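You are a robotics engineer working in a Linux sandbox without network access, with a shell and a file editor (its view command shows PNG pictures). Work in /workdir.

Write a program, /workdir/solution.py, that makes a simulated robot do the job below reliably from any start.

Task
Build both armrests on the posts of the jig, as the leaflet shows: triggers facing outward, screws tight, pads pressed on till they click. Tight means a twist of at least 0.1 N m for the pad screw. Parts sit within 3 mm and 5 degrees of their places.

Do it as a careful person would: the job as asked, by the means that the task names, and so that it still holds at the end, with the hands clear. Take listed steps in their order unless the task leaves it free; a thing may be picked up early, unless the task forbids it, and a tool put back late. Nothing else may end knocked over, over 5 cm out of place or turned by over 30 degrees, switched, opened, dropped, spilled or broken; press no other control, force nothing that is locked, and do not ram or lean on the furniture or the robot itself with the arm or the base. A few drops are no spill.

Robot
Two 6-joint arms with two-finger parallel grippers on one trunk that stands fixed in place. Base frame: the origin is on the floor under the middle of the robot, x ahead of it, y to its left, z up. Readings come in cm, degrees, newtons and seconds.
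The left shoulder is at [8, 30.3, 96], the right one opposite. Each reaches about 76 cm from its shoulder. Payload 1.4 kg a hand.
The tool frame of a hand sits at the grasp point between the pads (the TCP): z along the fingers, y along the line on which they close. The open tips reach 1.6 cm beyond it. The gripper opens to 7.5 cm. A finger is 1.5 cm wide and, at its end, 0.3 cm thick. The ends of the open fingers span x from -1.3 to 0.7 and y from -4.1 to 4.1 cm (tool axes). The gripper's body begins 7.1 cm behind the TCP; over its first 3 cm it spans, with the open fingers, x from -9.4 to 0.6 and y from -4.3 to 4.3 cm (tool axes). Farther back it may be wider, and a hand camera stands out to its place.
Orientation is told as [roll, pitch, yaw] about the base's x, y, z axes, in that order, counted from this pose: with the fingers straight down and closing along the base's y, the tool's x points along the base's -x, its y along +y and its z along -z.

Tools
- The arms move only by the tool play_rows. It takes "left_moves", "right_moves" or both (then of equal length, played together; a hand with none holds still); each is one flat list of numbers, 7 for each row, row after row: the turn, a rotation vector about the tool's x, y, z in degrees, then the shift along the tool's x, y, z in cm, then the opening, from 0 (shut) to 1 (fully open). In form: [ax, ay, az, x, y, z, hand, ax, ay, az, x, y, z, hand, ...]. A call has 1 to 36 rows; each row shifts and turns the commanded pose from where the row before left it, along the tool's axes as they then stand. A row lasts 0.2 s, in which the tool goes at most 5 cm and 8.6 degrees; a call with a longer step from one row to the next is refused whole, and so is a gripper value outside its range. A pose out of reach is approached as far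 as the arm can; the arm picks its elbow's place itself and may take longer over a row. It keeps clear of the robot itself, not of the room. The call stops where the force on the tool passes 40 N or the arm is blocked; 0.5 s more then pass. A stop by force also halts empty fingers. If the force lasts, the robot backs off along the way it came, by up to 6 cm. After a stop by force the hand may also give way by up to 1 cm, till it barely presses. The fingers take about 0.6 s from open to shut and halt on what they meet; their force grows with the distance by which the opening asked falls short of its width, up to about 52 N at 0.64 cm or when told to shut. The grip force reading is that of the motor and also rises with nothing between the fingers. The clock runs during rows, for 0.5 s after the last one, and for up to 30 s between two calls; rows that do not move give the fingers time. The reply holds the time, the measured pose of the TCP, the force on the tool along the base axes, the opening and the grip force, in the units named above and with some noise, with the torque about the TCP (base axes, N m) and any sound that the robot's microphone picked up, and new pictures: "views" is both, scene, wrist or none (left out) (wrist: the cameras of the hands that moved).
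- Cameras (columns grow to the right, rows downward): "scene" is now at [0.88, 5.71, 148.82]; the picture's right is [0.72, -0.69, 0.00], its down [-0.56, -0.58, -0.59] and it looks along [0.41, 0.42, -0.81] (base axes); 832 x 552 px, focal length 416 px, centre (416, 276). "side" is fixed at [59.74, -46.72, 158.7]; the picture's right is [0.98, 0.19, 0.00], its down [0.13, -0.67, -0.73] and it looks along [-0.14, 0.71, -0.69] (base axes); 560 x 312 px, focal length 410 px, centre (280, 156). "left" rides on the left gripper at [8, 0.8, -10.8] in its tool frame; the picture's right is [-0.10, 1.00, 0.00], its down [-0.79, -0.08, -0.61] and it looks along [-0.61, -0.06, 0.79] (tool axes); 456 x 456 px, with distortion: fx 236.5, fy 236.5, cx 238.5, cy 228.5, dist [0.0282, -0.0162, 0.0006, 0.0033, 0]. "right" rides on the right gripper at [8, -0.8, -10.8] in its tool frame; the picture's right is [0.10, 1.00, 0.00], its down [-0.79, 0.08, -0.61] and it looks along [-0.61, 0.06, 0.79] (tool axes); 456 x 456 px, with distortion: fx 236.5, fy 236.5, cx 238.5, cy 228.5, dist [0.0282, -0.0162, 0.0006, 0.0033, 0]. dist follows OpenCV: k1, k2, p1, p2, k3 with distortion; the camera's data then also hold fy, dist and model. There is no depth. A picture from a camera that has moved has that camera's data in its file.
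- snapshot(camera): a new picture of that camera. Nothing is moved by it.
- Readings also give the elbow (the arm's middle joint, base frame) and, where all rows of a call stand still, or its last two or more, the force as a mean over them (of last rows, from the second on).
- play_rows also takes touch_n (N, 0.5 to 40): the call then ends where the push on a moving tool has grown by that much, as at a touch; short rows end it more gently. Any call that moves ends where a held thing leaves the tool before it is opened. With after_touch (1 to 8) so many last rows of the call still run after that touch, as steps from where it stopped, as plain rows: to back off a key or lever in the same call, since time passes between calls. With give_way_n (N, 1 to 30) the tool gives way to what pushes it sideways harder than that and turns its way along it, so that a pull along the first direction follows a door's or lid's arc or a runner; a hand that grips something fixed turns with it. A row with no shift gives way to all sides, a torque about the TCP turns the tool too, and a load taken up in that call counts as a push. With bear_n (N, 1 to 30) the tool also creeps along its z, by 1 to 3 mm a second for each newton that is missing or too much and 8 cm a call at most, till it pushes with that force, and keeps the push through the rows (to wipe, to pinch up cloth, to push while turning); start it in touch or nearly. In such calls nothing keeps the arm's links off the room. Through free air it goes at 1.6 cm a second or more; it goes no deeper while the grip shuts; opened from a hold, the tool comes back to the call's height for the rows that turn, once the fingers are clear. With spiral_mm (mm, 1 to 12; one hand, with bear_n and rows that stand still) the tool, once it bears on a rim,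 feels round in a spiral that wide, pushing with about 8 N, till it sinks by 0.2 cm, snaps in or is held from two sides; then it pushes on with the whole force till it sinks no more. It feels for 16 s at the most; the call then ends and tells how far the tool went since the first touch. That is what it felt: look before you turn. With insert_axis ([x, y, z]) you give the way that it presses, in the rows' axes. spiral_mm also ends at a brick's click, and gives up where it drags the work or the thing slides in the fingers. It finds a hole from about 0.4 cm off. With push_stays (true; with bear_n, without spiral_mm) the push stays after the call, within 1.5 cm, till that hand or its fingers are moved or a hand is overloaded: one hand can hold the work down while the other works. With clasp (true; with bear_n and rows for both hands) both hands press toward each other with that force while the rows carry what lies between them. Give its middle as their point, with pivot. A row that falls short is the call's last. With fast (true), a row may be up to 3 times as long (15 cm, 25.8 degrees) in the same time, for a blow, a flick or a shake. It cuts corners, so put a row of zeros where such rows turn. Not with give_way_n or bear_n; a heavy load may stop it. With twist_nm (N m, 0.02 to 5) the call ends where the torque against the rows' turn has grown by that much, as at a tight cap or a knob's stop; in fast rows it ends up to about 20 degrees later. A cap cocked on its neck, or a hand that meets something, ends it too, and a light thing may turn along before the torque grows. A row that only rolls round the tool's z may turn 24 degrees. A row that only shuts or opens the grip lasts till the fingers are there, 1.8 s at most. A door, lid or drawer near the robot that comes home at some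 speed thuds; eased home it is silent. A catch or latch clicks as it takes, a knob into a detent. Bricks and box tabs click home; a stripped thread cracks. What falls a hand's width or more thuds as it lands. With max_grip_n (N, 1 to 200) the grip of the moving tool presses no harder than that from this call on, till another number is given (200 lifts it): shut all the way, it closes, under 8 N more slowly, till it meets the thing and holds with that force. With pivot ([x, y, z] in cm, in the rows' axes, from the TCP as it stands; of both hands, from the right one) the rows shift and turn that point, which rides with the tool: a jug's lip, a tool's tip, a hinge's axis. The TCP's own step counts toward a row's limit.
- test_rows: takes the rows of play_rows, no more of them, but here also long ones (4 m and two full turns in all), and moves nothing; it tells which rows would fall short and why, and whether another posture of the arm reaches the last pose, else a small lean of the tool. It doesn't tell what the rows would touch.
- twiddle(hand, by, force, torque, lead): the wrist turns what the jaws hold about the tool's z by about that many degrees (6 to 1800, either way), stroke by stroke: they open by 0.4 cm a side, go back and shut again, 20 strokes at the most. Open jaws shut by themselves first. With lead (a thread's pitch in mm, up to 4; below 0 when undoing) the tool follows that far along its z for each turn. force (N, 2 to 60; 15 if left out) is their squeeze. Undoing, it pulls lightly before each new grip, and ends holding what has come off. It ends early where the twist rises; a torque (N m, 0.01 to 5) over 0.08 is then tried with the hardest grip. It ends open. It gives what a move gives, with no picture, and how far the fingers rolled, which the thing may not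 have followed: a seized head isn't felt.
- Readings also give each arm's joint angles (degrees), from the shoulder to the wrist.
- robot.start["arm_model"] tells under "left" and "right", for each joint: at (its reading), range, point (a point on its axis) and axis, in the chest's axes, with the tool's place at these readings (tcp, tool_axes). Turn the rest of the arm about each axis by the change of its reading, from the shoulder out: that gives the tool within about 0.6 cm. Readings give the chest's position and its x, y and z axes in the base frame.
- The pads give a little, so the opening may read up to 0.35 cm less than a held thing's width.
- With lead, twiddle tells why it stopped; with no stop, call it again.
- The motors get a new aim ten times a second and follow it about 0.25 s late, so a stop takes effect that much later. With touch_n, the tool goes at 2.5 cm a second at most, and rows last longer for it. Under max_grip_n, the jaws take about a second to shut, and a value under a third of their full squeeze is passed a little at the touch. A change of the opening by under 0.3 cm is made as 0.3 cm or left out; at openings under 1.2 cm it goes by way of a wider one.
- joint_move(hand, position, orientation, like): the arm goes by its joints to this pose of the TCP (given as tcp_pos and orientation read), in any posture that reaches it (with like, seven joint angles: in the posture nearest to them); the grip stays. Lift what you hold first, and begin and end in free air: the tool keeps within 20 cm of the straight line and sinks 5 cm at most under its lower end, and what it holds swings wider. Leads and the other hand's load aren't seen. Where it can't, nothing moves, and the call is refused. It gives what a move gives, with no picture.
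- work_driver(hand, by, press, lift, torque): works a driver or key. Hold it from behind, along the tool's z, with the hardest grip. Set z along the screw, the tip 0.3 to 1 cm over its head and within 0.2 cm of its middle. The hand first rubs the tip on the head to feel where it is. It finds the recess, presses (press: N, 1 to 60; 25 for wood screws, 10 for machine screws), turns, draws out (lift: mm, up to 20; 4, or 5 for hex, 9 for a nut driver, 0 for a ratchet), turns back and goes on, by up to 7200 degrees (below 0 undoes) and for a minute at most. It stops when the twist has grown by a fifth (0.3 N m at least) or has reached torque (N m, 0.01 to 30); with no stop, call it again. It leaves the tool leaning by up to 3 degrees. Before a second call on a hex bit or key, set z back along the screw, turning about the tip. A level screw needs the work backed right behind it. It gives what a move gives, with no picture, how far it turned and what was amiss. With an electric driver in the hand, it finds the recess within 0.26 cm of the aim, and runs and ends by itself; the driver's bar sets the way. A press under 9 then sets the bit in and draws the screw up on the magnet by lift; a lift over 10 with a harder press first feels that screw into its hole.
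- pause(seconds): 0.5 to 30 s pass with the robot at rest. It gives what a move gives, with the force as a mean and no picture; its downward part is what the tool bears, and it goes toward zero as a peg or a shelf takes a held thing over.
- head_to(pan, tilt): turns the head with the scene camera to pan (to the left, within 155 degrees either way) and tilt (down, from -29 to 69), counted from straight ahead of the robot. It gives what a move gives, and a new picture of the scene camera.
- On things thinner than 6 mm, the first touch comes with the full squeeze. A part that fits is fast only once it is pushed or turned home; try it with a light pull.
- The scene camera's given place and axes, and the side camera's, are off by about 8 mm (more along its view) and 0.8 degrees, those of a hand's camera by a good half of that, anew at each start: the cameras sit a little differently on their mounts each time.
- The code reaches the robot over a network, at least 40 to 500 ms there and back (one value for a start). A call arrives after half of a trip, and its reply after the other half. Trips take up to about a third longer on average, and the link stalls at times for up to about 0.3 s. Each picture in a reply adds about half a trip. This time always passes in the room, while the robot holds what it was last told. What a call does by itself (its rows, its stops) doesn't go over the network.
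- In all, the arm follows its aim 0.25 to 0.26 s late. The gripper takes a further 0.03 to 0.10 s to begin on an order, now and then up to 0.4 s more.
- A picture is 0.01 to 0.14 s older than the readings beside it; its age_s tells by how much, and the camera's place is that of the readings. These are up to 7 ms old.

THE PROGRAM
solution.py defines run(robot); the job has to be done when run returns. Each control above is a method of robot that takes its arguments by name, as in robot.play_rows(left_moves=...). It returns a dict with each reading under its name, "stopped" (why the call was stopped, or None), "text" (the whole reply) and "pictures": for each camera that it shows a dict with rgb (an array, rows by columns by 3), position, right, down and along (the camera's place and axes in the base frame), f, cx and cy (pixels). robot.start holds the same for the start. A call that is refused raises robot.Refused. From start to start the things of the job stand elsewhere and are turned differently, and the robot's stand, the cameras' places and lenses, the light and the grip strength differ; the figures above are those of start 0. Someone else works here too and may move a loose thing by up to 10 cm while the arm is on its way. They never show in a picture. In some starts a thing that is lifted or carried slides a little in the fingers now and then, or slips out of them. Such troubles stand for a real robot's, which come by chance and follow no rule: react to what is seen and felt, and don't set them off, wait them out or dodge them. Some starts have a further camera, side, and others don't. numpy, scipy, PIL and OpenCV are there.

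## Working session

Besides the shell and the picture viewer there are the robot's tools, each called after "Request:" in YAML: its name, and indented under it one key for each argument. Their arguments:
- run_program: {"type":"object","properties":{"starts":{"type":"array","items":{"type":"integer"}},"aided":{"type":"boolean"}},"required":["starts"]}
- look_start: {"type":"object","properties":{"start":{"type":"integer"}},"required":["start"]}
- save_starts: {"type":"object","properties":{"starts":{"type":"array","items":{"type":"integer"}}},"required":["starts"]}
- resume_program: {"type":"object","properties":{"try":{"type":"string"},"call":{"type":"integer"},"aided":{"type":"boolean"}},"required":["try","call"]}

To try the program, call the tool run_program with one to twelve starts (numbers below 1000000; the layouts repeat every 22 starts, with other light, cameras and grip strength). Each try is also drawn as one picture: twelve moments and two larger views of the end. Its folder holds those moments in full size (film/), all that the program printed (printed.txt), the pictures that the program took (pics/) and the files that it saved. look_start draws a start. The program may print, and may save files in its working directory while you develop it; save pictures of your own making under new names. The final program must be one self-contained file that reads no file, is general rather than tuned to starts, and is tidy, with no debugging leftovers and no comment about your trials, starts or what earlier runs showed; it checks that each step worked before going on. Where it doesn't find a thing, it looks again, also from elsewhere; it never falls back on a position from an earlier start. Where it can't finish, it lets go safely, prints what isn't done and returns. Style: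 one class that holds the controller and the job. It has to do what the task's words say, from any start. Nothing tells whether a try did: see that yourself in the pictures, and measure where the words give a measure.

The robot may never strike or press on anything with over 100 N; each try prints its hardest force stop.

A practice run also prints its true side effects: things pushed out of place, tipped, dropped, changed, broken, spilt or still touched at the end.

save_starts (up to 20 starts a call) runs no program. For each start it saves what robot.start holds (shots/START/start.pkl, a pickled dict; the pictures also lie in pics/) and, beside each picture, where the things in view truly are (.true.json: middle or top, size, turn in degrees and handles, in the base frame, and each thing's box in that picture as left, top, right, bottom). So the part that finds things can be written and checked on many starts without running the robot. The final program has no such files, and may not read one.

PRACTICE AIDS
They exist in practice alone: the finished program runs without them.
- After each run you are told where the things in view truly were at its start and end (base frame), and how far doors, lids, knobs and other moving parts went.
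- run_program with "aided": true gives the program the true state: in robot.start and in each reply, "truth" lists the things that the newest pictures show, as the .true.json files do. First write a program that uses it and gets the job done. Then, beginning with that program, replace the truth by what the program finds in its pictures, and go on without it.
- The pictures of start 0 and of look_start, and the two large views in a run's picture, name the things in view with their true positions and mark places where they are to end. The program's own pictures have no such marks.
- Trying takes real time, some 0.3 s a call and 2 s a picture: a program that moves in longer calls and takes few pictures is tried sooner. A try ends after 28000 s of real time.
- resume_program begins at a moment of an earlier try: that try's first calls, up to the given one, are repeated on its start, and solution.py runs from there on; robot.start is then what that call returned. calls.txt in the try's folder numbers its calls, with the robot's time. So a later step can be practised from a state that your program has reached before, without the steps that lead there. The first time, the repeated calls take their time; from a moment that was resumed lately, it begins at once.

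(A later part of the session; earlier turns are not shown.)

View /workdir/v/a.png

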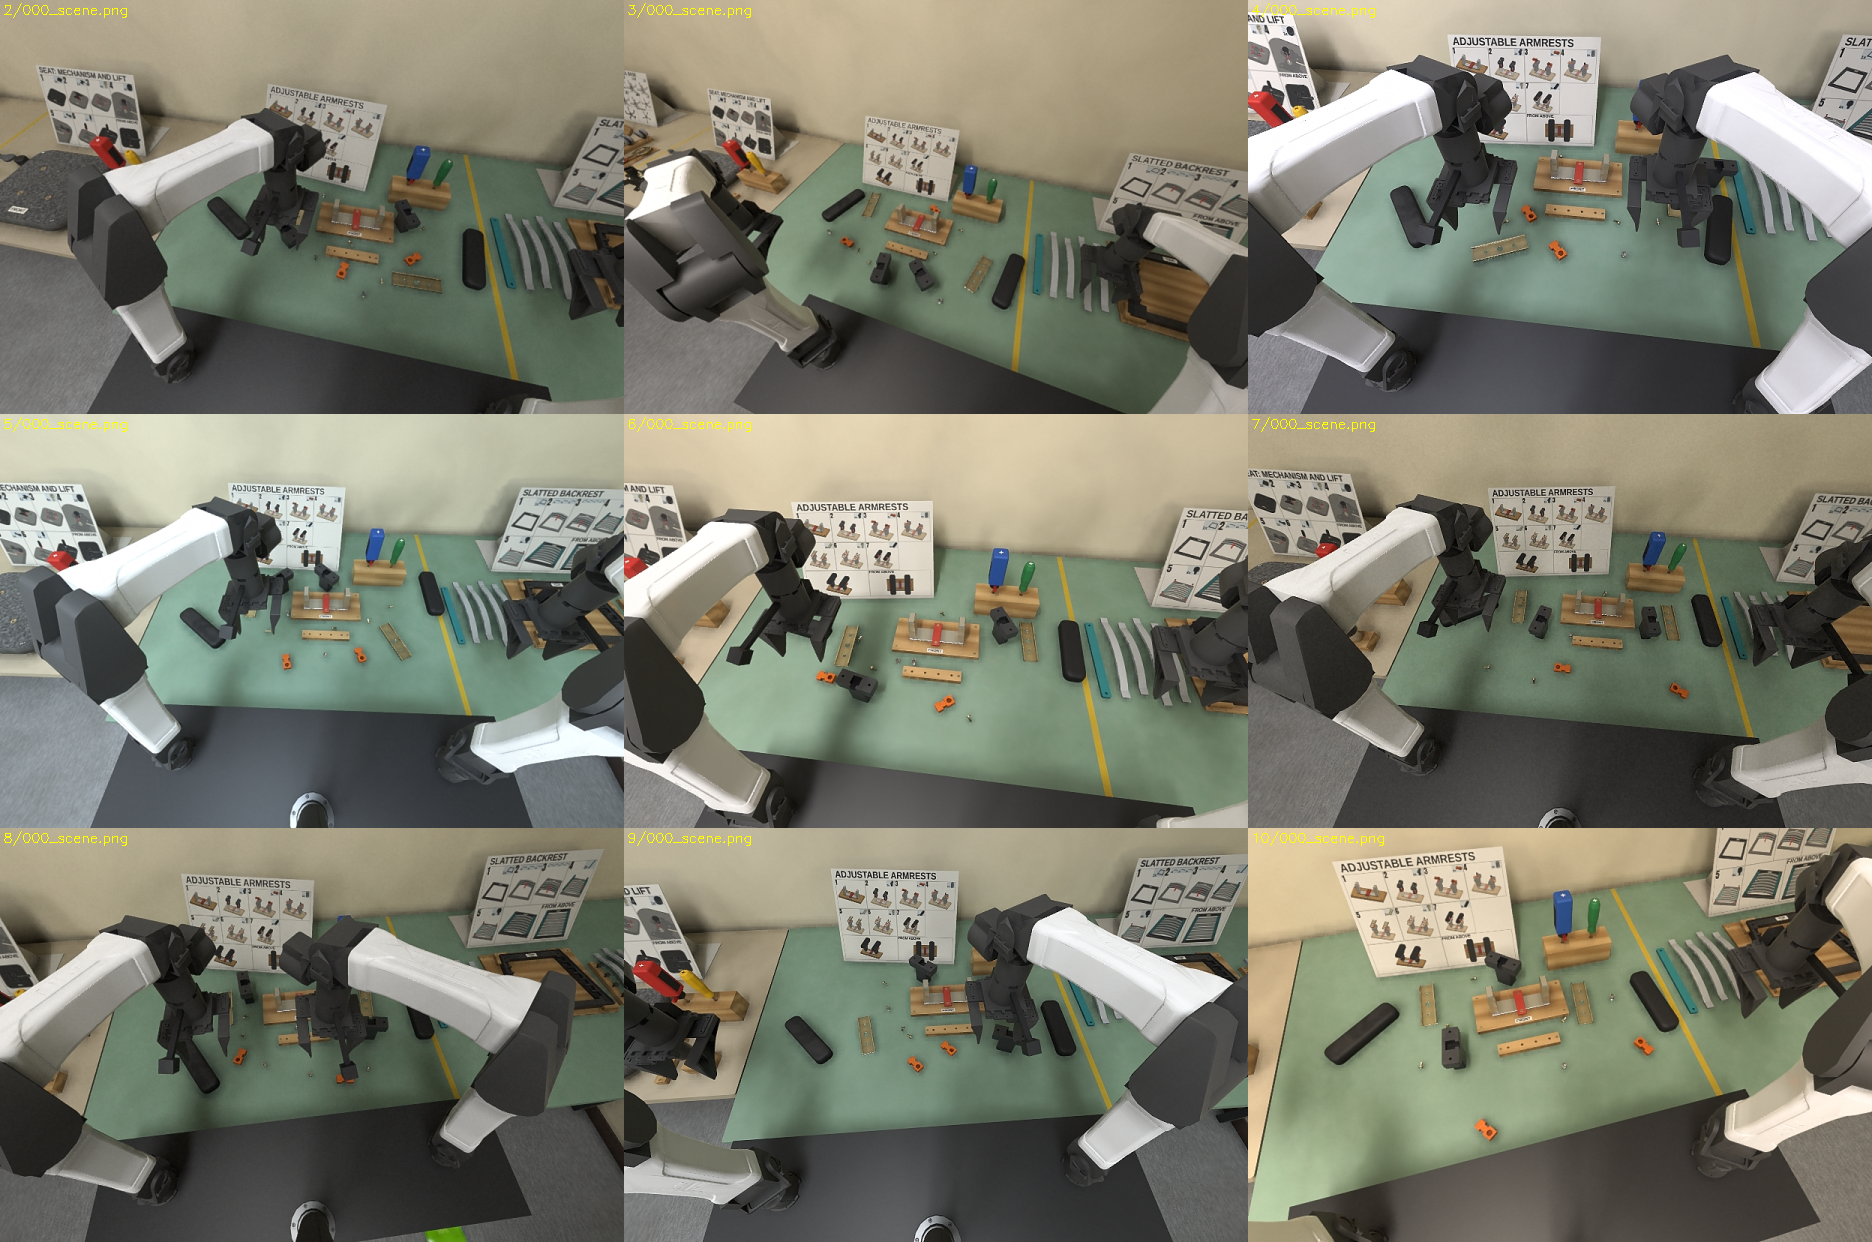

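View /workdir/v/b.png

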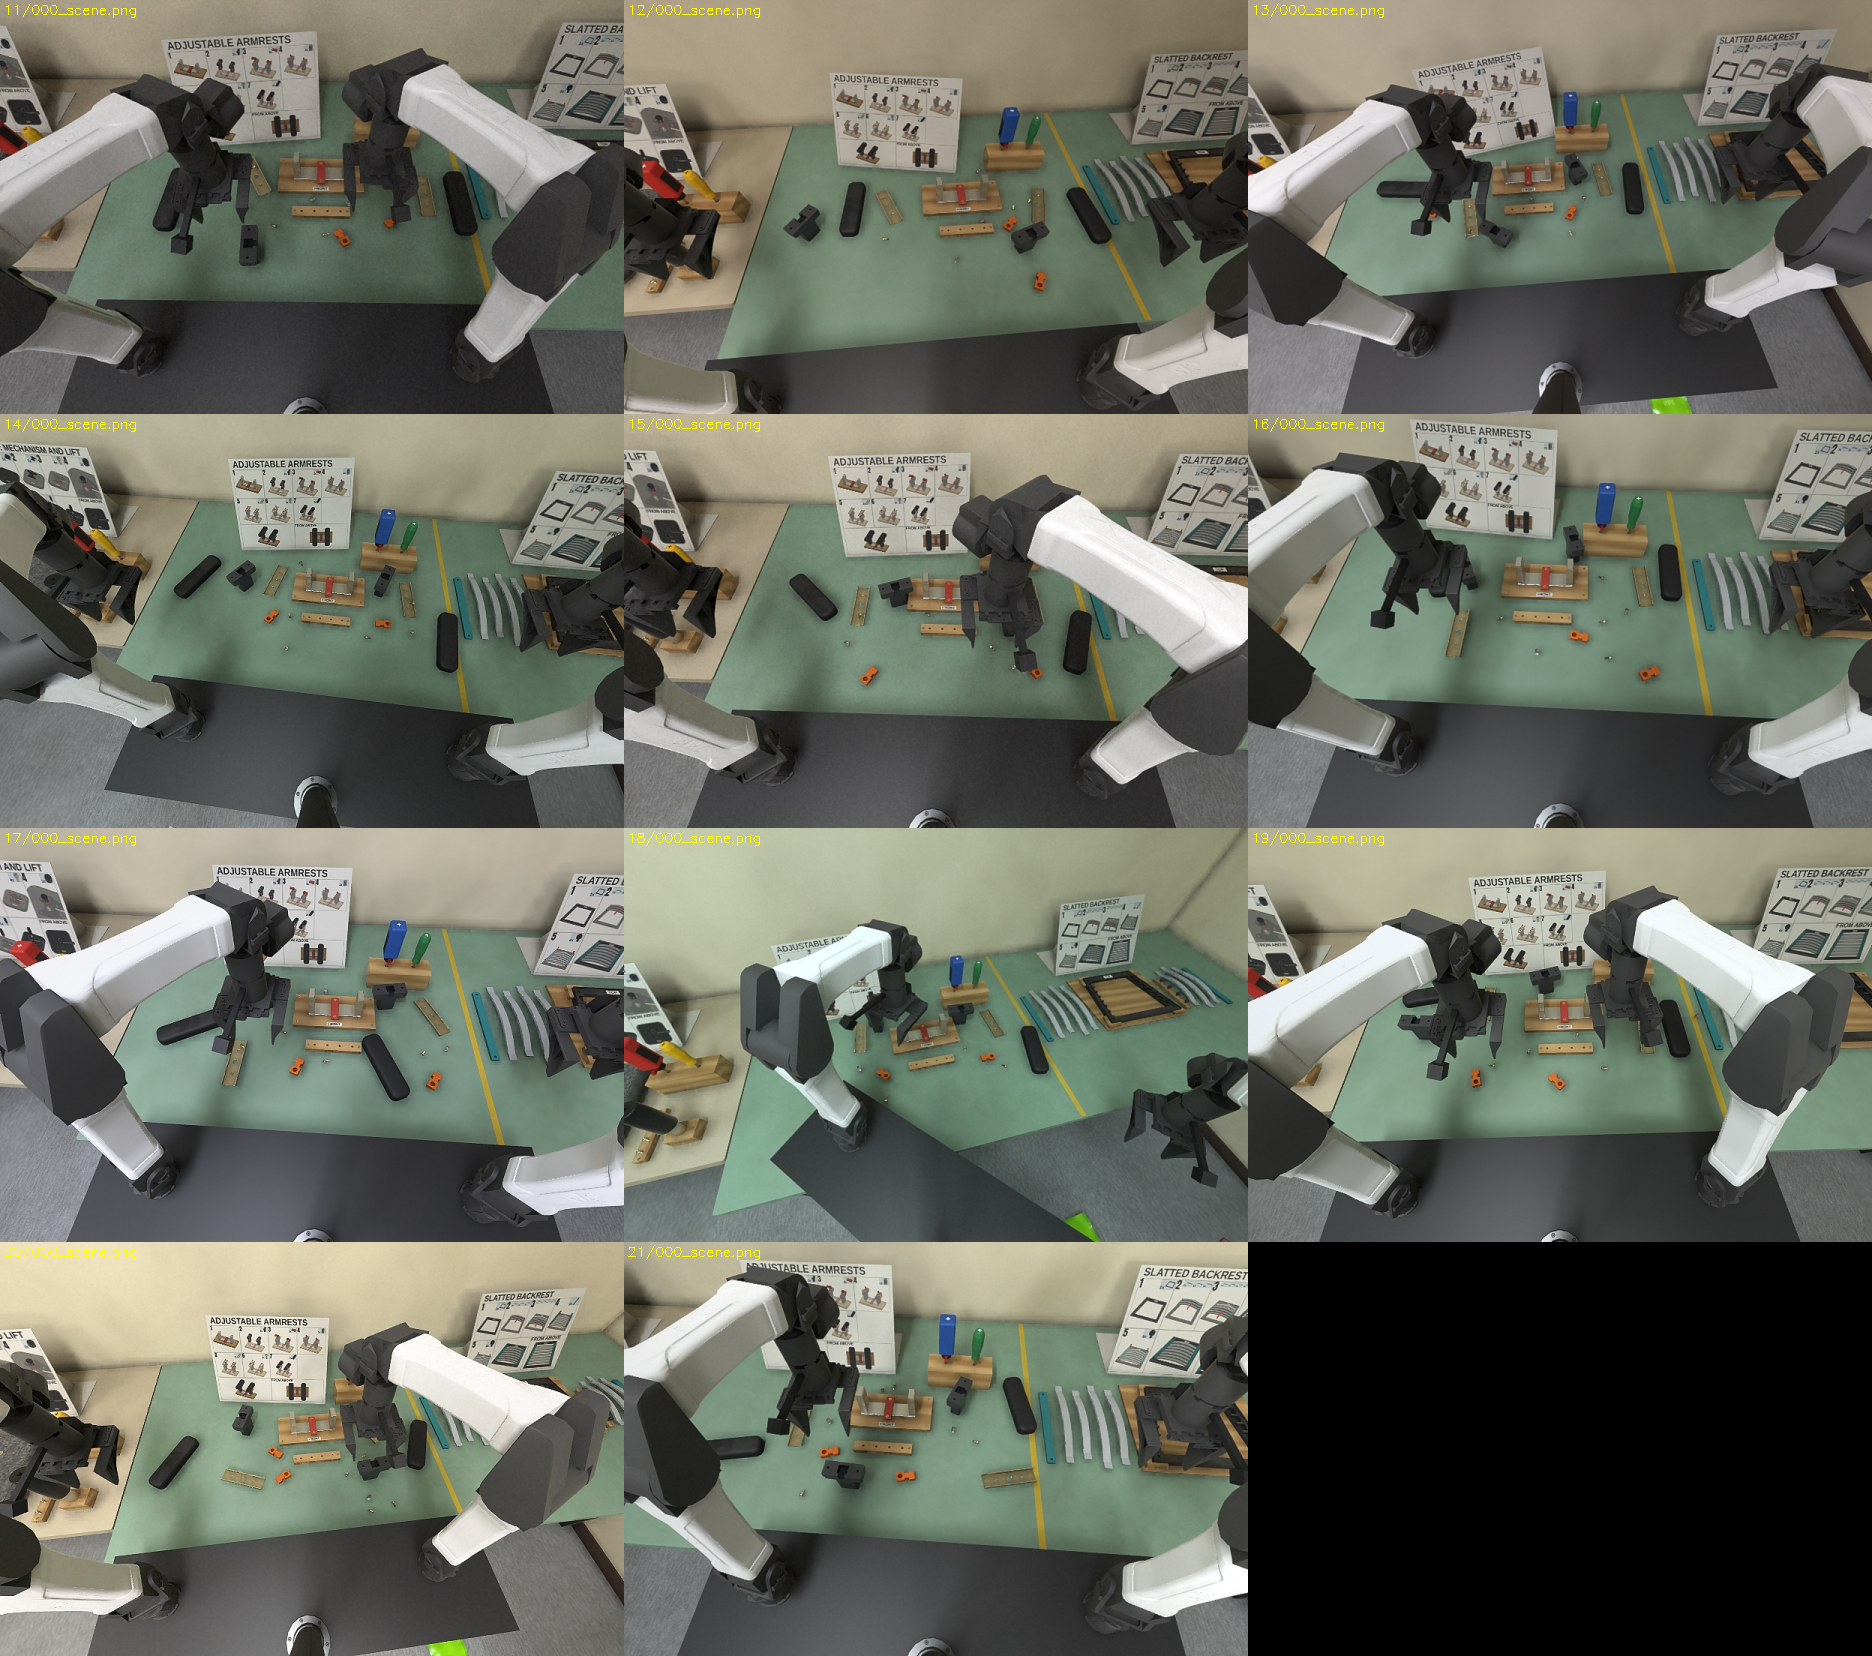

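```bash
cd /workdir; cat > tab.py <<'E'
import json,glob,pickle
import numpy as np
for s in range(22):
    th={}
    for f in glob.glob(f'shots/{s}/pics/*.true.json'):
        for t in json.load(open(f))['things']:
            th[(t['name'],tuple(t['centre']))]=t
    d=pickle.load(open(f'shots/{s}/start.pkl','rb'))
    print('start',s,d['head pan, tilt'],list(d['pictures']),d['left_tcp_pos'],d['right_tcp_pos'],'f',d['pictures']['scene']['f'],d['pictures']['left']['f'],d['pictures']['left']['cx'],d['pictures']['left']['cy'])
    by={}
    for (n,c),t in sorted(th.items()):
        by.setdefault(n,[]).append(f"({c[0]:.0f},{c[1]:.0f},{c[2]:.1f};{t['yaw']:.0f}/{t['tilt']})")
    print('    ',' | '.join(n.split()[-1]+' '+''.join(v) for n,v in by.items()))
E
python3 tab.py; python3 - <<'E'
import json,glob
S=set()
for f in glob.glob('/workdir/shots/*/pics/*.true.json'):
    for t in json.load(open(f))['things']:
        S.add((t['name'],tuple(t['size']),tuple(t.keys())))
for s in sorted(S):print(s)
E
```

```text
start 0 [46.2, 54.1] ['scene', 'right', 'left', 'side'] [26.53, 34.05, 99.61] [39.69, -29.96, 88.5] f 416.1 236.5 238.5 228.5
     column (48,10,78.2;-137/0)(53,48,78.2;48/0) | pad (14,65,75.4;147/0)(79,15,75.4;148/0) | screwdriver (70,36,89.9;-45/0) | trigger (27,25,74.8;42/0)(33,19,74.8;-41/0) | plate (36,60,74.5;-79/0)(64,22,74.5;52/0) | screw (26,31,74.4;-60/78)(47,16,74.4;-155/78)(56,20,74.4;-3/78)(61,37,74.4;-163/78) | spring (39,49,74.9;171/0)(41,16,74.9;41/0)
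start 1 [-6.2, 58.8] ['scene', 'right', 'left', 'side'] [29.42, 15.7, 99.74] [29.98, -14.52, 99.79] f 395.1 236.5 238.5 228.5
     column (33,-29,78.2;54/0)(64,13,78.2;-157/0) | pad (45,-42,75.4;79/0)(58,41,75.4;92/0) | screwdriver (70,-27,84.1;-90/1) | screwdriver (70,-19,89.9;-90/0) | trigger (35,6,74.8;13/0)(51,16,74.8;174/0) | plate (44,26,74.5;-63/0)(53,-25,74.5;108/0) | screw (38,-16,74.4;-73/78)(44,13,74.4;89/78)(50,11,74.4;55/78)(64,-23,74.4;13/78) | spring (36,-6,74.9;57/0)(47,-17,74.9;-21/0)
start 2 [11.1, 52.5] ['scene', 'right', 'left', 'side'] [30.46, 13.57, 99.81] [26.55, -45.77, 99.62] f 352.2 236.5 238.5 228.5
     column (44,17,78.2;140/0)(57,-18,78.2;-64/0) | pad (49,40,75.4;-34/0)(49,-40,75.4;-98/0) | slat (56,-54,75.4;0/0) | strip (54,-49,74.4;-90/0) | trigger (38,-1,74.8;-13/0)(45,-21,74.8;-50/0) | plate (38,-22,74.5;1/0)(58,16,74.5;-92/0) | screw (37,-12,74.4;52/78)(40,8,74.4;124/78)(47,-2,74.4;169/78)(57,-25,74.4;-178/78) | spring (32,-8,74.9;-93/0)(65,10,74.9;-171/0)
start 3 [18.9, 48.0] ['scene', 'right', 'left', 'side'] [16.51, 53.46, 99.47] [39.68, -30.32, 88.51] f 312.4 236.5 238.5 228.5
     column (31,30,78.2;99/0)(34,17,78.2;141/0) | pad (44,-10,75.4;-101/0)(56,62,75.4;-110/0) | slat (56,-34,75.4;0/0)(56,-29,75.4;0/0) | trigger (39,50,74.8;-102/0)(65,24,74.8;51/0) | plate (43,0,74.5;-105/0)(60,51,74.5;-80/0) | screw (35,38,74.4;-18/77)(38,44,74.4;150/78)(46,17,74.4;114/78)(59,11,74.4;130/78) | spring (30,10,74.9;-179/0)(41,59,74.9;144/0)
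start 4 [6.7, 57.0] ['scene', 'right', 'left', 'side'] [28.31, 17.98, 99.72] [30.96, -12.62, 99.84] f 417.8 236.5 238.5 228.5
     column (58,28,78.2;154/0)(63,-35,78.2;179/0) | pad (42,46,75.4;128/0)(47,-36,75.4;-102/0) | screwdriver (75,-14,89.9;-90/0) | trigger (37,5,74.8;42/0)(46,14,74.8;38/0) | plate (36,20,74.5;-159/0)(57,-25,74.5;-92/0) | screw (44,20,74.4;167/78)(47,-9,74.4;114/78)(48,-20,74.4;-49/78) | spring (37,-11,74.9;28/0)(49,28,74.9;7/0)
start 5 [2.2, 57.7] ['scene', 'right', 'left', 'side'] [30.45, 13.41, 99.79] [26.42, -46.33, 99.52] f 324.4 236.5 238.5 228.5
     column (63,14,78.2;-138/0)(65,-3,78.2;135/0) | pad (45,40,75.4;-38/0)(63,-43,75.4;-90/0) | slat (56,-54,75.4;0/0) | strip (54,-49,74.4;-90/0) | trigger (33,9,74.8;13/0)(36,-14,74.8;18/0) | plate (42,-26,74.5;-65/0)(57,24,74.5;-91/0) | screw (44,17,74.4;-82/77)(46,-6,74.4;-131/78)(50,-18,74.4;1/77)(56,-27,74.4;-128/78) | spring (36,-3,74.9;17/0)(52,11,74.9;-79/0)
start 6 [6.8, 51.4] ['scene', 'right', 'left', 'side'] [31.68, 30.44, 99.7] [30.7, -38.54, 99.4] f 404.5 236.5 238.5 228.5
     column (36,24,78.2;167/0)(58,-12,78.2;118/0) | pad (55,49,75.4;-12/0)(56,-32,75.4;-93/0) | slat (56,-44,75.4;0/0) | strip (54,-39,74.4;-90/0) | trigger (35,3,74.8;127/0)(39,35,74.8;81/0) | plate (50,33,74.5;-87/0)(58,-20,74.5;-88/0) | screw (32,-4,74.4;156/78)(43,23,74.4;-52/78)(53,30,74.4;-96/78)(65,6,74.4;-87/78) | spring (46,17,74.9;-45/0)(47,12,74.9;-155/0)
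start 7 [5.1, 56.7] ['scene', 'right', 'left', 'side'] [32.18, 23.06, 99.76] [28.88, -42.62, 99.39] f 345.7 236.5 238.5 228.5
     column (46,10,78.2;-106/0)(49,-24,78.2;-83/0) | pad (52,36,75.4;32/0)(55,-45,75.4;92/0) | slat (56,-64,75.4;0/0)(56,-59,75.4;0/0) | strip (54,-54,74.4;-90/0) | trigger (30,-32,74.8;-118/0)(33,2,74.8;-93/0) | plate (54,-33,74.5;-88/0)(56,19,74.5;-86/0) | screw (29,10,74.4;135/78)(32,25,74.4;139/78)(57,18,75.1;52/115) | spring (45,1,74.9;-39/0)(55,11,74.9;106/0)
start 8 [-6.9, 60.6] ['scene', 'right', 'left', 'side'] [28.32, 17.58, 99.71] [26.26, -7.6, 99.75] f 357.8 236.5 238.5 228.5
     column (42,-23,78.2;-10/0)(62,14,78.2;-82/0) | pad (38,30,75.4;-58/0)(48,-42,75.4;-92/0) | trigger (28,-13,74.8;84/0)(39,17,74.8;-23/0) | plate (56,-26,74.5;-97/0)(58,22,74.5;-87/0) | screw (31,-3,74.4;87/78)(36,10,74.4;95/78)(46,16,74.4;157/78)(54,16,74.4;154/78) | spring (30,-21,74.9;-39/0)(47,-1,74.9;13/0)
start 9 [-3.6, 58.4] ['scene', 'right', 'left', 'side'] [26.41, 45.84, 99.5] [30.23, -14.91, 99.98] f 358.0 236.5 238.5 228.5
     column (41,-24,78.2;-21/0)(71,-0,78.2;-41/0) | pad (47,-42,75.4;91/0)(48,37,75.4;132/0) | screwdriver (60,65,84.1;-90/1) | trigger (37,4,74.8;39/0)(42,-7,74.8;42/0) | plate (49,19,74.5;-79/0)(57,-33,74.5;-108/0) | screw (47,5,74.4;96/78)(50,7,74.4;117/78) | screw (38,76,75.8;-90/0)(42,76,75.8;-90/0)(45,76,75.8;-90/0) | lift (42,66,84.1;-90/0) | spring (58,12,74.9;-57/0)
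start 10 [-14.1, 59.7] ['scene', 'right', 'left', 'side'] [25.64, 46.69, 99.52] [26.62, -45.56, 99.52] f 428.6 236.5 238.5 228.5
     column (43,15,78.2;-94/0)(66,-1,78.2;141/0) | pad (48,-39,75.4;-83/0)(57,39,75.4;39/0) | strip (54,-49,74.4;-90/0) | trigger (24,11,74.8;37/0)(35,-32,74.8;-153/0) | plate (53,-20,74.5;-96/0)(63,22,74.5;91/0) | screw (44,24,74.4;46/78)(48,-14,74.4;-100/78)(54,17,74.4;104/78)(69,9,74.4;41/78) | lift (37,72,84.1;-90/0) | spring (35,-10,74.9;34/0)(52,-29,74.9;-121/0)
start 11 [0.8, 60.1] ['scene', 'right', 'left', 'side'] [28.45, 17.23, 99.73] [31.05, -12.0, 99.8] f 405.8 236.5 238.5 228.5
     column (30,14,78.2;-87/0)(58,-21,78.2;26/0) | pad (47,-42,75.4;90/0)(47,39,75.4;86/0) | screwdriver (70,-27,84.1;-90/1) | screwdriver (70,-19,89.9;-90/0) | trigger (35,-9,74.8;32/0)(41,-23,74.8;124/0) | plate (50,-33,74.5;-90/0)(55,16,74.5;-62/0) | screw (37,-4,74.4;-126/78)(39,10,74.4;18/78)(47,-0,74.4;137/78)(59,18,74.6;81/66) | spring (44,18,74.9;-117/0)(46,-11,74.9;54/0)
start 12 [-4.4, 54.3] ['scene', 'right', 'left', 'side'] [28.53, 43.1, 99.42] [23.74, -49.01, 99.59] f 382.9 236.5 238.5 228.5
     column (42,-29,78.2;-162/0)(51,33,78.2;56/0) | pad (51,-51,75.4;-85/0)(59,21,75.4;-94/0) | screwdriver (60,60,84.1;-90/1) | trigger (31,-30,74.8;-26/0)(49,-27,74.8;-43/0) | plate (56,-37,74.5;74/0)(59,10,74.5;-67/0) | screw (39,-9,74.4;-150/78)(47,11,74.4;-39/78)(58,-35,74.9;63/180) | screw (38,72,75.8;-90/0)(42,72,75.8;-90/0) | lift (42,62,84.1;-90/0) | spring (51,-19,74.9;17/0)
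start 13 [-4.1, 61.0] ['scene', 'right', 'left', 'side'] [28.39, 17.86, 99.73] [28.46, -43.23, 99.5] f 343.0 236.5 238.5 228.5
     column (33,16,78.2;-30/0)(54,-9,78.2;112/0) | pad (49,-28,75.4;-96/0)(54,49,75.4;174/0) | slat (56,-49,75.4;0/0)(56,-44,75.4;0/0) | strip (54,-39,74.4;-90/0) | trigger (41,-7,74.8;-25/0)(45,38,74.8;-15/0) | plate (42,26,74.5;-80/0)(54,-19,74.5;-85/0) | screw (34,-6,74.4;55/78)(37,26,74.7;-101/78)(47,6,74.4;83/78) | spring (46,-11,74.9;-42/0)(53,24,74.9;-158/0)
start 14 [7.0, 62.0] ['scene', 'right', 'left', 'side'] [24.53, 48.42, 99.59] [27.91, -44.07, 99.4] f 332.4 236.5 238.5 228.5
     column (54,32,78.2;-125/0)(57,-16,78.2;69/0) | pad (40,-37,75.4;82/0)(56,50,75.4;-115/0) | slat (56,-49,75.4;0/0) | strip (54,-44,74.4;-90/0) | trigger (42,20,74.8;-30/0)(44,-17,74.8;89/0) | plate (55,-25,74.5;-86/0)(58,21,74.5;-102/0) | screw (39,-12,74.4;-152/78)(44,14,74.4;78/78)(66,13,74.4;-91/78) | lift (37,76,84.1;-90/0) | spring (32,13,74.9;105/0)(42,-26,74.9;-49/0)
start 15 [1.7, 59.8] ['scene', 'right', 'left', 'side'] [26.21, 46.09, 102.06] [25.49, -10.11, 102.8] f 384.5 236.5 238.5 228.5
     column (44,-21,78.2;93/0)(53,13,78.2;-160/0) | pad (41,-40,75.4;-109/0)(54,39,75.4;-43/0) | screwdriver (56,70,84.1;-90/1) | trigger (29,18,74.8;-32/0)(32,-26,74.8;36/0) | plate (51,24,74.5;-90/0)(53,-29,74.5;-87/0) | screw (38,-16,74.4;172/78)(47,24,74.7;77/78)(48,3,74.4;9/78)(60,-19,74.4;-14/78) | lift (37,72,84.1;-90/0) | spring (32,-21,74.9;37/0)(38,26,74.9;23/0)
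start 16 [2.0, 61.2] ['scene', 'right', 'left', 'side'] [30.36, 24.95, 99.67] [28.9, -42.1, 99.41] f 410.0 236.5 238.5 228.5
     column (55,29,78.2;-65/0)(66,-1,78.2;-72/0) | pad (59,38,75.4;-83/0)(61,-30,75.4;87/0) | slat (56,-44,75.4;0/0) | strip (54,-39,74.4;-90/0) | trigger (28,-21,74.8;-66/0)(38,-3,74.8;-99/0) | plate (38,30,74.5;90/0)(56,-22,74.5;-85/0) | screw (32,-11,74.4;143/78)(43,19,74.4;155/78)(43,-9,74.4;149/78)(58,-10,74.4;109/78) | spring (33,8,74.9;142/0)(46,-16,74.9;79/0)
start 17 [3.7, 59.5] ['scene', 'right', 'left', 'side'] [30.37, 13.65, 99.82] [27.05, -45.11, 99.54] f 380.9 236.5 238.5 228.5
     column (58,18,78.2;112/0)(60,-19,78.2;-171/0) | pad (38,-17,75.4;114/0)(47,40,75.4;-152/0) | slat (56,-59,75.4;0/0)(56,-54,75.4;0/0) | strip (54,-49,74.4;-90/0) | trigger (34,-30,74.8;-33/0)(36,7,74.8;-20/0) | plate (37,24,74.5;-93/0)(56,-33,74.5;-64/0) | screw (39,-1,74.4;-107/78)(41,23,75.1;52/112)(43,-29,74.4;-89/78)(48,12,74.4;122/78) | spring (44,-36,74.9;90/0)
start 18 [31.6, 52.8] ['scene', 'right', 'left', 'side'] [28.34, 34.34, 99.7] [39.8, -30.3, 88.5] f 323.4 236.5 238.5 228.5
     column (43,55,78.2;-59/0)(62,29,78.2;-139/0) | pad (19,69,75.4;148/0)(64,-0,75.4;-57/0) | screwdriver (70,36,89.9;-45/0) | trigger (27,40,74.8;83/0)(52,12,74.8;131/0) | plate (35,58,74.5;-49/0)(68,18,74.5;-40/0) | screw (21,34,74.4;34/77)(52,6,74.4;134/78) | spring (25,48,74.9;-162/0)(51,21,74.9;-9/0)
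start 19 [-1.8, 58.6] ['scene', 'right', 'left', 'side'] [29.5, 15.82, 99.74] [31.16, -11.76, 99.74] f 371.5 236.5 238.5 228.5
     column (50,39,78.2;-4/0)(66,3,78.2;-164/0) | pad (50,-37,75.4;90/0)(65,40,75.4;11/0) | screwdriver (70,-27,84.1;-90/1) | screwdriver (70,-19,89.9;-90/0) | trigger (33,-0,74.8;43/0)(35,22,74.8;14/0) | plate (48,-28,74.5;-95/0)(61,22,74.5;-94/0) | screw (37,-14,74.4;-141/78)(39,18,74.4;140/78)(43,8,74.4;46/78)(57,-20,74.4;-56/78) | spring (48,-7,74.9;94/0)(54,-45,74.9;122/0)
start 20 [-7.1, 58.6] ['scene', 'right', 'left', 'side'] [29.45, 41.59, 99.58] [28.49, -17.42, 99.8] f 323.1 236.5 238.5 228.5
     column (35,-24,78.2;6/0)(58,16,78.2;70/0) | pad (45,-44,75.4;-113/0)(47,40,75.4;-120/0) | screwdriver (56,65,84.1;-90/1) | trigger (37,4,74.8;120/0)(47,6,74.8;-129/0) | plate (38,17,74.5;-21/0)(54,-28,74.5;-62/0) | screw (23,-22,74.4;115/78)(24,-30,74.4;137/78)(42,-24,74.4;158/78)(42,-21,74.4;77/78) | lift (37,66,84.1;-90/0) | spring (27,-22,74.9;118/0)(36,-17,74.9;69/0)
start 21 [3.7, 60.3] ['scene', 'right', 'left', 'side'] [32.43, 22.3, 99.82] [30.1, -40.0, 99.39] f 414.7 236.5 238.5 228.5
     column (32,24,78.2;176/0)(59,-3,78.2;-113/0) | pad (40,60,75.4;-169/0)(61,-21,75.4;-78/0) | slat (56,-44,75.4;0/0)(56,-39,75.4;0/0) | trigger (35,10,74.8;-79/0)(41,31,74.8;-73/0) | plate (37,-17,74.5;-168/0)(49,42,74.5;-87/0) | screw (29,36,74.4;45/78)(47,-8,74.4;124/78)(64,20,74.4;-100/78)(65,17,74.4;120/78) | spring (50,-2,74.9;-106/0)(51,34,74.9;138/0)
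('arm column', (3.8, 9.6, 8.4), ('name', 'centre', 'size', 'yaw', 'tilt', 'foot_top_z'))
('arm column', (3.8, 9.6, 8.4), ('name', 'centre', 'size', 'yaw', 'tilt', 'foot_top_z', 'box'))
('arm pad', (5.6, 20.0, 2.8), ('name', 'centre', 'size', 'yaw', 'tilt', 'foot_top_z'))
('arm pad', (5.6, 20.0, 2.8), ('name', 'centre', 'size', 'yaw', 'tilt', 'foot_top_z', 'box'))
('back slat', (23.9, 2.0, 2.8), ('name', 'centre', 'size', 'yaw', 'tilt', 'foot_top_z'))
('back slat', (23.9, 2.0, 2.8), ('name', 'centre', 'size', 'yaw', 'tilt', 'foot_top_z', 'box'))
('back slat', (26.8, 2.0, 2.8), ('name', 'centre', 'size', 'yaw', 'tilt', 'foot_top_z'))
('back slat', (26.8, 2.0, 2.8), ('name', 'centre', 'size', 'yaw', 'tilt', 'foot_top_z', 'box'))
('back slat', (28.7, 2.0, 2.8), ('name', 'centre', 'size', 'yaw', 'tilt', 'foot_top_z'))
('back slat', (28.7, 2.0, 2.8), ('name', 'centre', 'size', 'yaw', 'tilt', 'foot_top_z', 'box'))
('cross screwdriver', (3.2, 2.8, 19.0), ('name', 'centre', 'size', 'yaw', 'tilt', 'foot_top_z'))
('cross screwdriver', (3.2, 2.8, 19.0), ('name', 'centre', 'size', 'yaw', 'tilt', 'foot_top_z', 'box'))
('edge strip', (2.4, 24.6, 0.8), ('name', 'centre', 'size', 'yaw', 'tilt', 'foot_top_z'))
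('edge strip', (2.4, 24.6, 0.8), ('name', 'centre', 'size', 'yaw', 'tilt', 'foot_top_z', 'box'))
('electric cross screwdriver', (4.2, 4.2, 13.4), ('name', 'centre', 'size', 'yaw', 'tilt', 'foot_top_z'))
('electric cross screwdriver', (4.2, 4.2, 13.4), ('name', 'centre', 'size', 'yaw', 'tilt', 'foot_top_z', 'box'))
('height trigger', (4.9, 2.4, 1.6), ('name', 'centre', 'size', 'yaw', 'tilt', 'foot_top_z'))
('height trigger', (4.9, 2.4, 1.6), ('name', 'centre', 'size', 'yaw', 'tilt', 'foot_top_z', 'box'))
('pad plate', (4.0, 14.0, 1.1), ('name', 'centre', 'size', 'yaw', 'tilt', 'foot_top_z'))
('pad plate', (4.0, 14.0, 1.1), ('name', 'centre', 'size', 'yaw', 'tilt', 'foot_top_z', 'box'))
('pad screw', (1.1, 1.1, 1.8), ('name', 'centre', 'size', 'yaw', 'tilt', 'foot_top_z'))
('pad screw', (1.1, 1.1, 1.8), ('name', 'centre', 'size', 'yaw', 'tilt', 'foot_top_z', 'box'))
('plate screw', (1.1, 1.1, 1.8), ('name', 'centre', 'size', 'yaw', 'tilt', 'foot_top_z'))
('plate screw', (1.1, 1.1, 1.8), ('name', 'centre', 'size', 'yaw', 'tilt', 'foot_top_z', 'box'))
('short gas lift', (5.0, 5.0, 19.5), ('name', 'centre', 'size', 'yaw', 'tilt', 'foot_top_z'))
('short gas lift', (5.0, 5.0, 19.5), ('name', 'centre', 'size', 'yaw', 'tilt', 'foot_top_z', 'box'))
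('trigger spring', (1.2, 1.2, 1.9), ('name', 'centre', 'size', 'yaw', 'tilt', 'foot_top_z'))
('trigger spring', (1.2, 1.2, 1.9), ('name', 'centre', 'size', 'yaw', 'tilt', 'foot_top_z', 'box'))
```

```bash
cd /workdir; python3 - <<'E'
import cv2
i=cv2.imread('shots/10/pics/000_scene.png')
cv2.imwrite('v/a.png',cv2.resize(i[15:330,100:500],None,fx=4,fy=4,interpolation=cv2.INTER_CUBIC))
E
```

```text
(no output)
```

View /workdir/v/a.png

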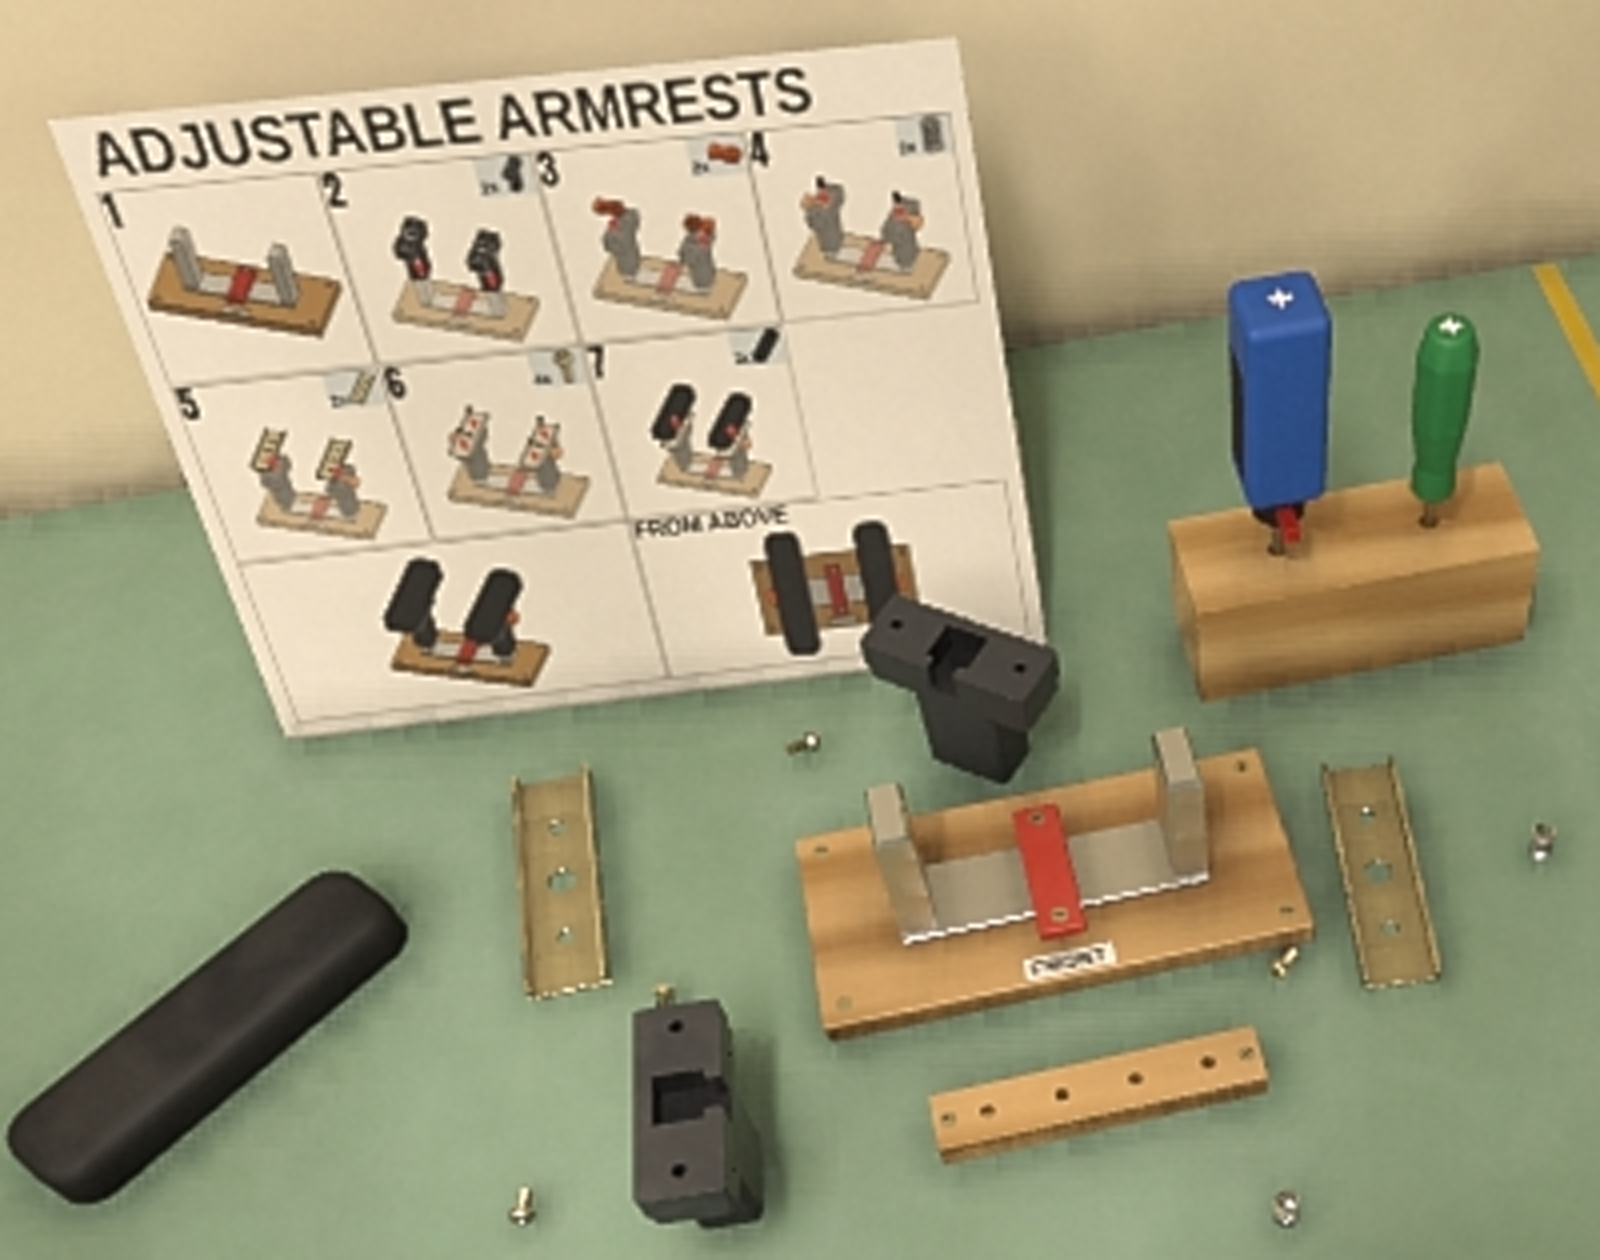

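```bash
cd /workdir; python3 - <<'E'
import pickle,numpy as np
from scipy.spatial.transform import Rotation as Rot
np.set_printoptions(precision=3,suppress=True,linewidth=160)
for s in (0,1,5,18):
  d=pickle.load(open(f'shots/{s}/start.pkl','rb'))
  for h in('left','right'):
    m=d['arm_model'][h]
    P=np.array(m['point']);A=np.array(m['axis']);q=np.array(m['at'])
    tcp=np.array(m['tcp']);T=np.array(m['tool_axes']).T
    # unwind to zero
    for j in range(6,-1,-1):
        if not A[j].any():continue
        R=Rot.from_rotvec(-np.radians(q[j])*A[j]/np.linalg.norm(A[j])).as_matrix()
        for k in range(j+1,7):
            P[k]=P[j]+R@(P[k]-P[j]);A[k]=R@A[k]
        tcp=P[j]+R@(tcp-P[j]);T=R@T
    print(s,h,'P',P.ravel(),'\n   A',A.ravel(),'\n   tcp',tcp,T.T.ravel())
E
```

```text
0 left P [ 6.    30.    -4.09   8.003 29.993  0.     8.003 29.993  0.     8.    30.    26.396  1.996 29.994 50.892 -1.959 29.999 58.292  1.994 26.469 58.289] 
   A [ 0.  0. -1.  0.  1.  0.  0.  0.  0.  0.  1.  0.  0.  1. -0. -1.  0.  0.  0.  1. -0.] 
   tcp [ 6.393 13.371 58.295] [ 1. -0. -0.  0.  0.  1. -0. -1.  0.]
0 right P [  6.    -30.     -4.09    8.    -30.002   0.      8.    -30.002   0.      7.999 -29.996  26.399   2.004 -29.992  50.898  -1.946 -29.996  58.289   2.003
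 -26.457  58.288] 
   A [ 0.  0.  1.  0.  1.  0.  0.  0.  0.  0.  1.  0.  0.  1.  0.  1. -0. -0.  0.  1. -0.] 
   tcp [  6.406 -13.36   58.296] [ 1. -0. -0. -0.  0. -1.  0.  1. -0.]
1 left P [ 6.    30.    -4.09   7.999 29.998 -0.     7.999 29.998 -0.     7.999 29.993 26.398  1.996 29.995 50.903 -1.947 29.999 58.298  2.007 26.464 58.3  ] 
   A [ 0.  0. -1. -0.  1.  0.  0.  0.  0. -0.  1. -0. -0.  1. -0. -1. -0. -0. -0.  1.  0.] 
   tcp [ 6.403 13.366 58.293] [ 1.  0.  0. -0. -0.  1.  0. -1. -0.]
1 right P [  6.    -30.     -4.09    8.005 -29.996   0.      8.005 -29.996   0.      7.998 -29.993  26.396   1.993 -30.     50.899  -1.957 -30.006  58.302   1.996
 -26.478  58.294] 
   A [ 0.  0.  1.  0.  1.  0.  0.  0.  0.  0.  1. -0.  0.  1.  0.  1. -0.  0.  0.  1. -0.] 
   tcp [  6.393 -13.377  58.291] [ 1. -0. -0. -0. -0. -1.  0.  1. -0.]
5 left P [ 6.    30.    -4.09   8.002 30.001  0.     8.002 30.001  0.     7.994 29.999 26.395  1.992 29.996 50.9   -1.963 29.998 58.297  1.992 26.465 58.293] 
   A [ 0.  0. -1. -0.  1.  0.  0.  0.  0. -0.  1. -0. -0.  1.  0. -1. -0. -0. -0.  1.  0.] 
   tcp [ 6.391 13.364 58.294] [ 1.  0.  0. -0. -0.  1.  0. -1. -0.]
5 right P [  6.    -30.     -4.09    8.003 -29.999   0.      8.003 -29.999   0.      8.004 -30.     26.401   2.01  -29.999  50.895  -1.942 -29.999  58.291   2.006
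 -26.465  58.291] 
   A [ 0.  0.  1. -0.  1.  0.  0.  0.  0. -0.  1.  0. -0.  1. -0.  1.  0. -0.  0.  1. -0.] 
   tcp [  6.402 -13.373  58.294] [ 1. -0. -0.  0. -0. -1.  0.  1. -0.]
18 left P [ 6.    30.    -4.09   8.004 30.     0.     8.004 30.     0.     7.996 29.998 26.401  1.994 30.    50.906 -1.954 30.003 58.307  2.    26.475 58.305] 
   A [ 0.  0. -1.  0.  1.  0.  0.  0.  0.  0.  1. -0.  0.  1.  0. -1.  0. -0.  0.  1. -0.] 
   tcp [ 6.398 13.374 58.31 ] [ 1. -0.  0. -0.  0.  1. -0. -1.  0.]
18 right P [  6.    -30.     -4.09    8.    -29.999   0.      8.    -29.999   0.      8.    -29.996  26.404   2.005 -29.995  50.899  -1.953 -30.003  58.298   2.001
 -26.471  58.298] 
   A [ 0.  0.  1. -0.  1.  0.  0.  0.  0. -0.  1.  0. -0.  1.  0.  1.  0. -0. -0.  1. -0.] 
   tcp [  6.398 -13.373  58.287] [ 1.  0. -0. -0. -0. -1. -0.  1. -0.]
```

```bash
cd /workdir; cat > kin.py <<'E'
import numpy as np
from scipy.spatial.transform import Rotation as Rot
SIDE={'left':1.0,'right':-1.0}
LIM=np.array([[-148,173],[-88,118],[2,175],[-88,88],[2,178],[-118,118]],float)
R0=np.diag([-1.,1,-1])
def rx(a): a=np.radians(a);c,s=np.cos(a),np.sin(a);return np.array([[1,0,0],[0,c,-s],[0,s,c]])
def ry(a): a=np.radians(a);c,s=np.cos(a),np.sin(a);return np.array([[c,0,s],[0,1,0],[-s,0,c]])
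def rz(a): a=np.radians(a);c,s=np.cos(a),np.sin(a);return np.array([[c,-s,0],[s,c,0],[0,0,1]])
def rpy2R(o): return rz(o[2])@ry(o[1])@rx(o[0])@R0
def R2rpy(R): return Rot.from_matrix(R@R0).as_euler('xyz',degrees=True)
def fk(h,q,links=False):
    s=SIDE[h]
    R=rz(-s*q[0]); p=np.array([6,30*s,96.])+R@[2,0,0]; L=[p]
    R=R@ry(q[1]); p=p+R@[0,0,26.4]; L.append(p)
    R=R@ry(q[2]); p=p+R@[-6,0,24.5]; L.append(p)
    R=R@ry(q[3]); p=p+R@[0,0,7.4]; L.append(p)
    R=R@rx(-s*(q[4]-90))@rz(-s*q[5]); p=p+R@[4.4,0,16.63]
    return (p,R,L) if links else (p,R)
def ik(h,p,R):
    s=SIDE[h]
    W=np.asarray(p)-R@[4.4,0,16.63]-[6,30*s,96.]
    a=np.degrees(np.arctan2(W[1],W[0]))
    M=rz(-a)@R; z=M[:,2]
    pit=np.degrees(np.arctan2(z[0],z[2]))%360
    b=-np.degrees(np.arcsin(np.clip(z[1],-1,1)))
    N=rx(-b)@ry(-pit)@M
    c=np.degrees(np.arctan2(N[1,0],N[0,0]))
    r=np.hypot(W[0],W[1])-2-7.4*np.sin(np.radians(pit)); zz=W[2]-7.4*np.cos(np.radians(pit))
    l1,l2=26.4,np.hypot(6,24.5); d=np.hypot(r,zz)
    ce=(d*d-l1*l1-l2*l2)/(2*l1*l2)
    if abs(ce)>1: return None
    e=np.arccos(ce)
    q2=np.degrees(np.arctan2(r,zz)-np.arctan2(l2*np.sin(e),l1+l2*ce))
    q3=np.degrees(e+np.arctan2(6,24.5))
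    return np.array([-s*a,q2,q3,pit-q2-q3,90-s*b,-s*c])
E
python3 - <<'E'
import pickle,numpy as np,cv2
from kin import *
np.set_printoptions(precision=2,suppress=True,linewidth=160)
for s in (0,1,5):
  d=pickle.load(open(f'shots/{s}/start.pkl','rb'))
  for h in('left','right'):
    q=np.delete(d['arm_model'][h]['at'],2)
    p,R=fk(h,q); print(p,R2rpy(R),d[h+'_tcp_pos'],d[h+'_orientation'],q,ik(h,p,R))
for s in range(22):
  d=pickle.load(open(f'shots/{s}/start.pkl','rb'))
  c=d['pictures']['scene']; im=c['rgb'].astype(float)
  m=((im[...,0]>2.2*im[...,1])&(im[...,0]>80)&(im[...,1]<1.5*im[...,2])).astype(np.uint8)
  n,l,st,ce=cv2.connectedComponentsWithStats(m)
  o=[]
  for k in range(1,n):
    if st[k,4]>40:
      v=c['along']+c['right']*(ce[k,0]-c['cx'])/c['f']+c['down']*(ce[k,1]-c['cy'])/c['f']
      P=c['position']+v*(76.5-c['position'][2])/v[2]
      if abs(P[1])<45:o.append((P[:2],int(st[k,4])))
  print(s,o)
E
```

```text
[26.54 34.07 99.61] [ 0.47  0.22 -0.6 ] [26.53, 34.05, 99.61] [0.5, 0.2, -0.6] [ -8.83  -4.06 104.9   79.3   90.5   -9.43] [ -8.83  -4.06 104.9   79.3   90.5   -9.43]
[ 39.72 -29.95  88.51] [ 0.7  -0.31  0.15] [39.69, -29.96, 88.5] [0.7, -0.3, 0.1] [-0.22 26.48 93.55 59.66 89.3  -0.37] [-0.22 26.48 93.55 59.66 89.3  -0.37]
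[29.42 15.71 99.73] [-0.44 -0.03 -0.23] [29.42, 15.7, 99.74] [-0.4, 0.0, -0.3] [27.01  8.76 91.21 79.81 89.62 26.78] [27.01  8.76 91.21 79.81 89.62 26.78]
[ 29.97 -14.49  99.77] [ 0.47 -0.11  0.27] [29.98, -14.52, 99.79] [0.5, -0.1, 0.2] [28.51 11.03 88.42 80.23 89.64 28.24] [28.51 11.03 88.42 80.23 89.64 28.24]
[30.45 13.43 99.8 ] [-0.55 -0.12 -0.21] [30.45, 13.41, 99.79] [-0.6, -0.1, -0.2] [29.68 13.1  85.82 80.7  89.58 29.47] [29.68 13.1  85.82 80.7  89.58 29.47]
[ 26.42 -46.33  99.53] [-0.67  0.15 -0.2 ] [26.42, -46.33, 99.52] [-0.7, 0.1, -0.2] [-33.01   5.26  95.65  78.85  90.64 -32.81] [-33.01   5.26  95.65  78.85  90.64 -32.81]
0 [(array([46.05, 36.43]), 191)]
1 [(array([53.7 , -3.04]), 213)]
2 [(array([55.79, -3.12]), 163)]
3 [(array([56.01, 28.06]), 106)]
4 [(array([62.1 ,  2.27]), 263)]
5 [(array([56.59, -2.72]), 101)]
6 [(array([56.59,  7.02]), 221)]
7 [(array([56.34, -7.54]), 177)]
8 []
9 [(array([62.19, -7.91]), 174)]
10 [(array([55.81, -3.73]), 277)]
11 [(array([55.37, -1.67]), 227)]
12 [(array([ 59.4 , -12.89]), 170)]
13 [(array([55.09,  6.7 ]), 124)]
14 [(array([54.5 ,  1.28]), 149)]
15 [(array([54.76, -2.06]), 171)]
16 [(array([55.9 ,  6.38]), 195)]
17 [(array([54.89, -3.01]), 205)]
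18 [(array([48.11, 37.93]), 62)]
19 [(array([55.54, -3.07]), 156)]
20 [(array([56.25, -7.7 ]), 148)]
21 [(array([55.84, 17.58]), 176)]
```

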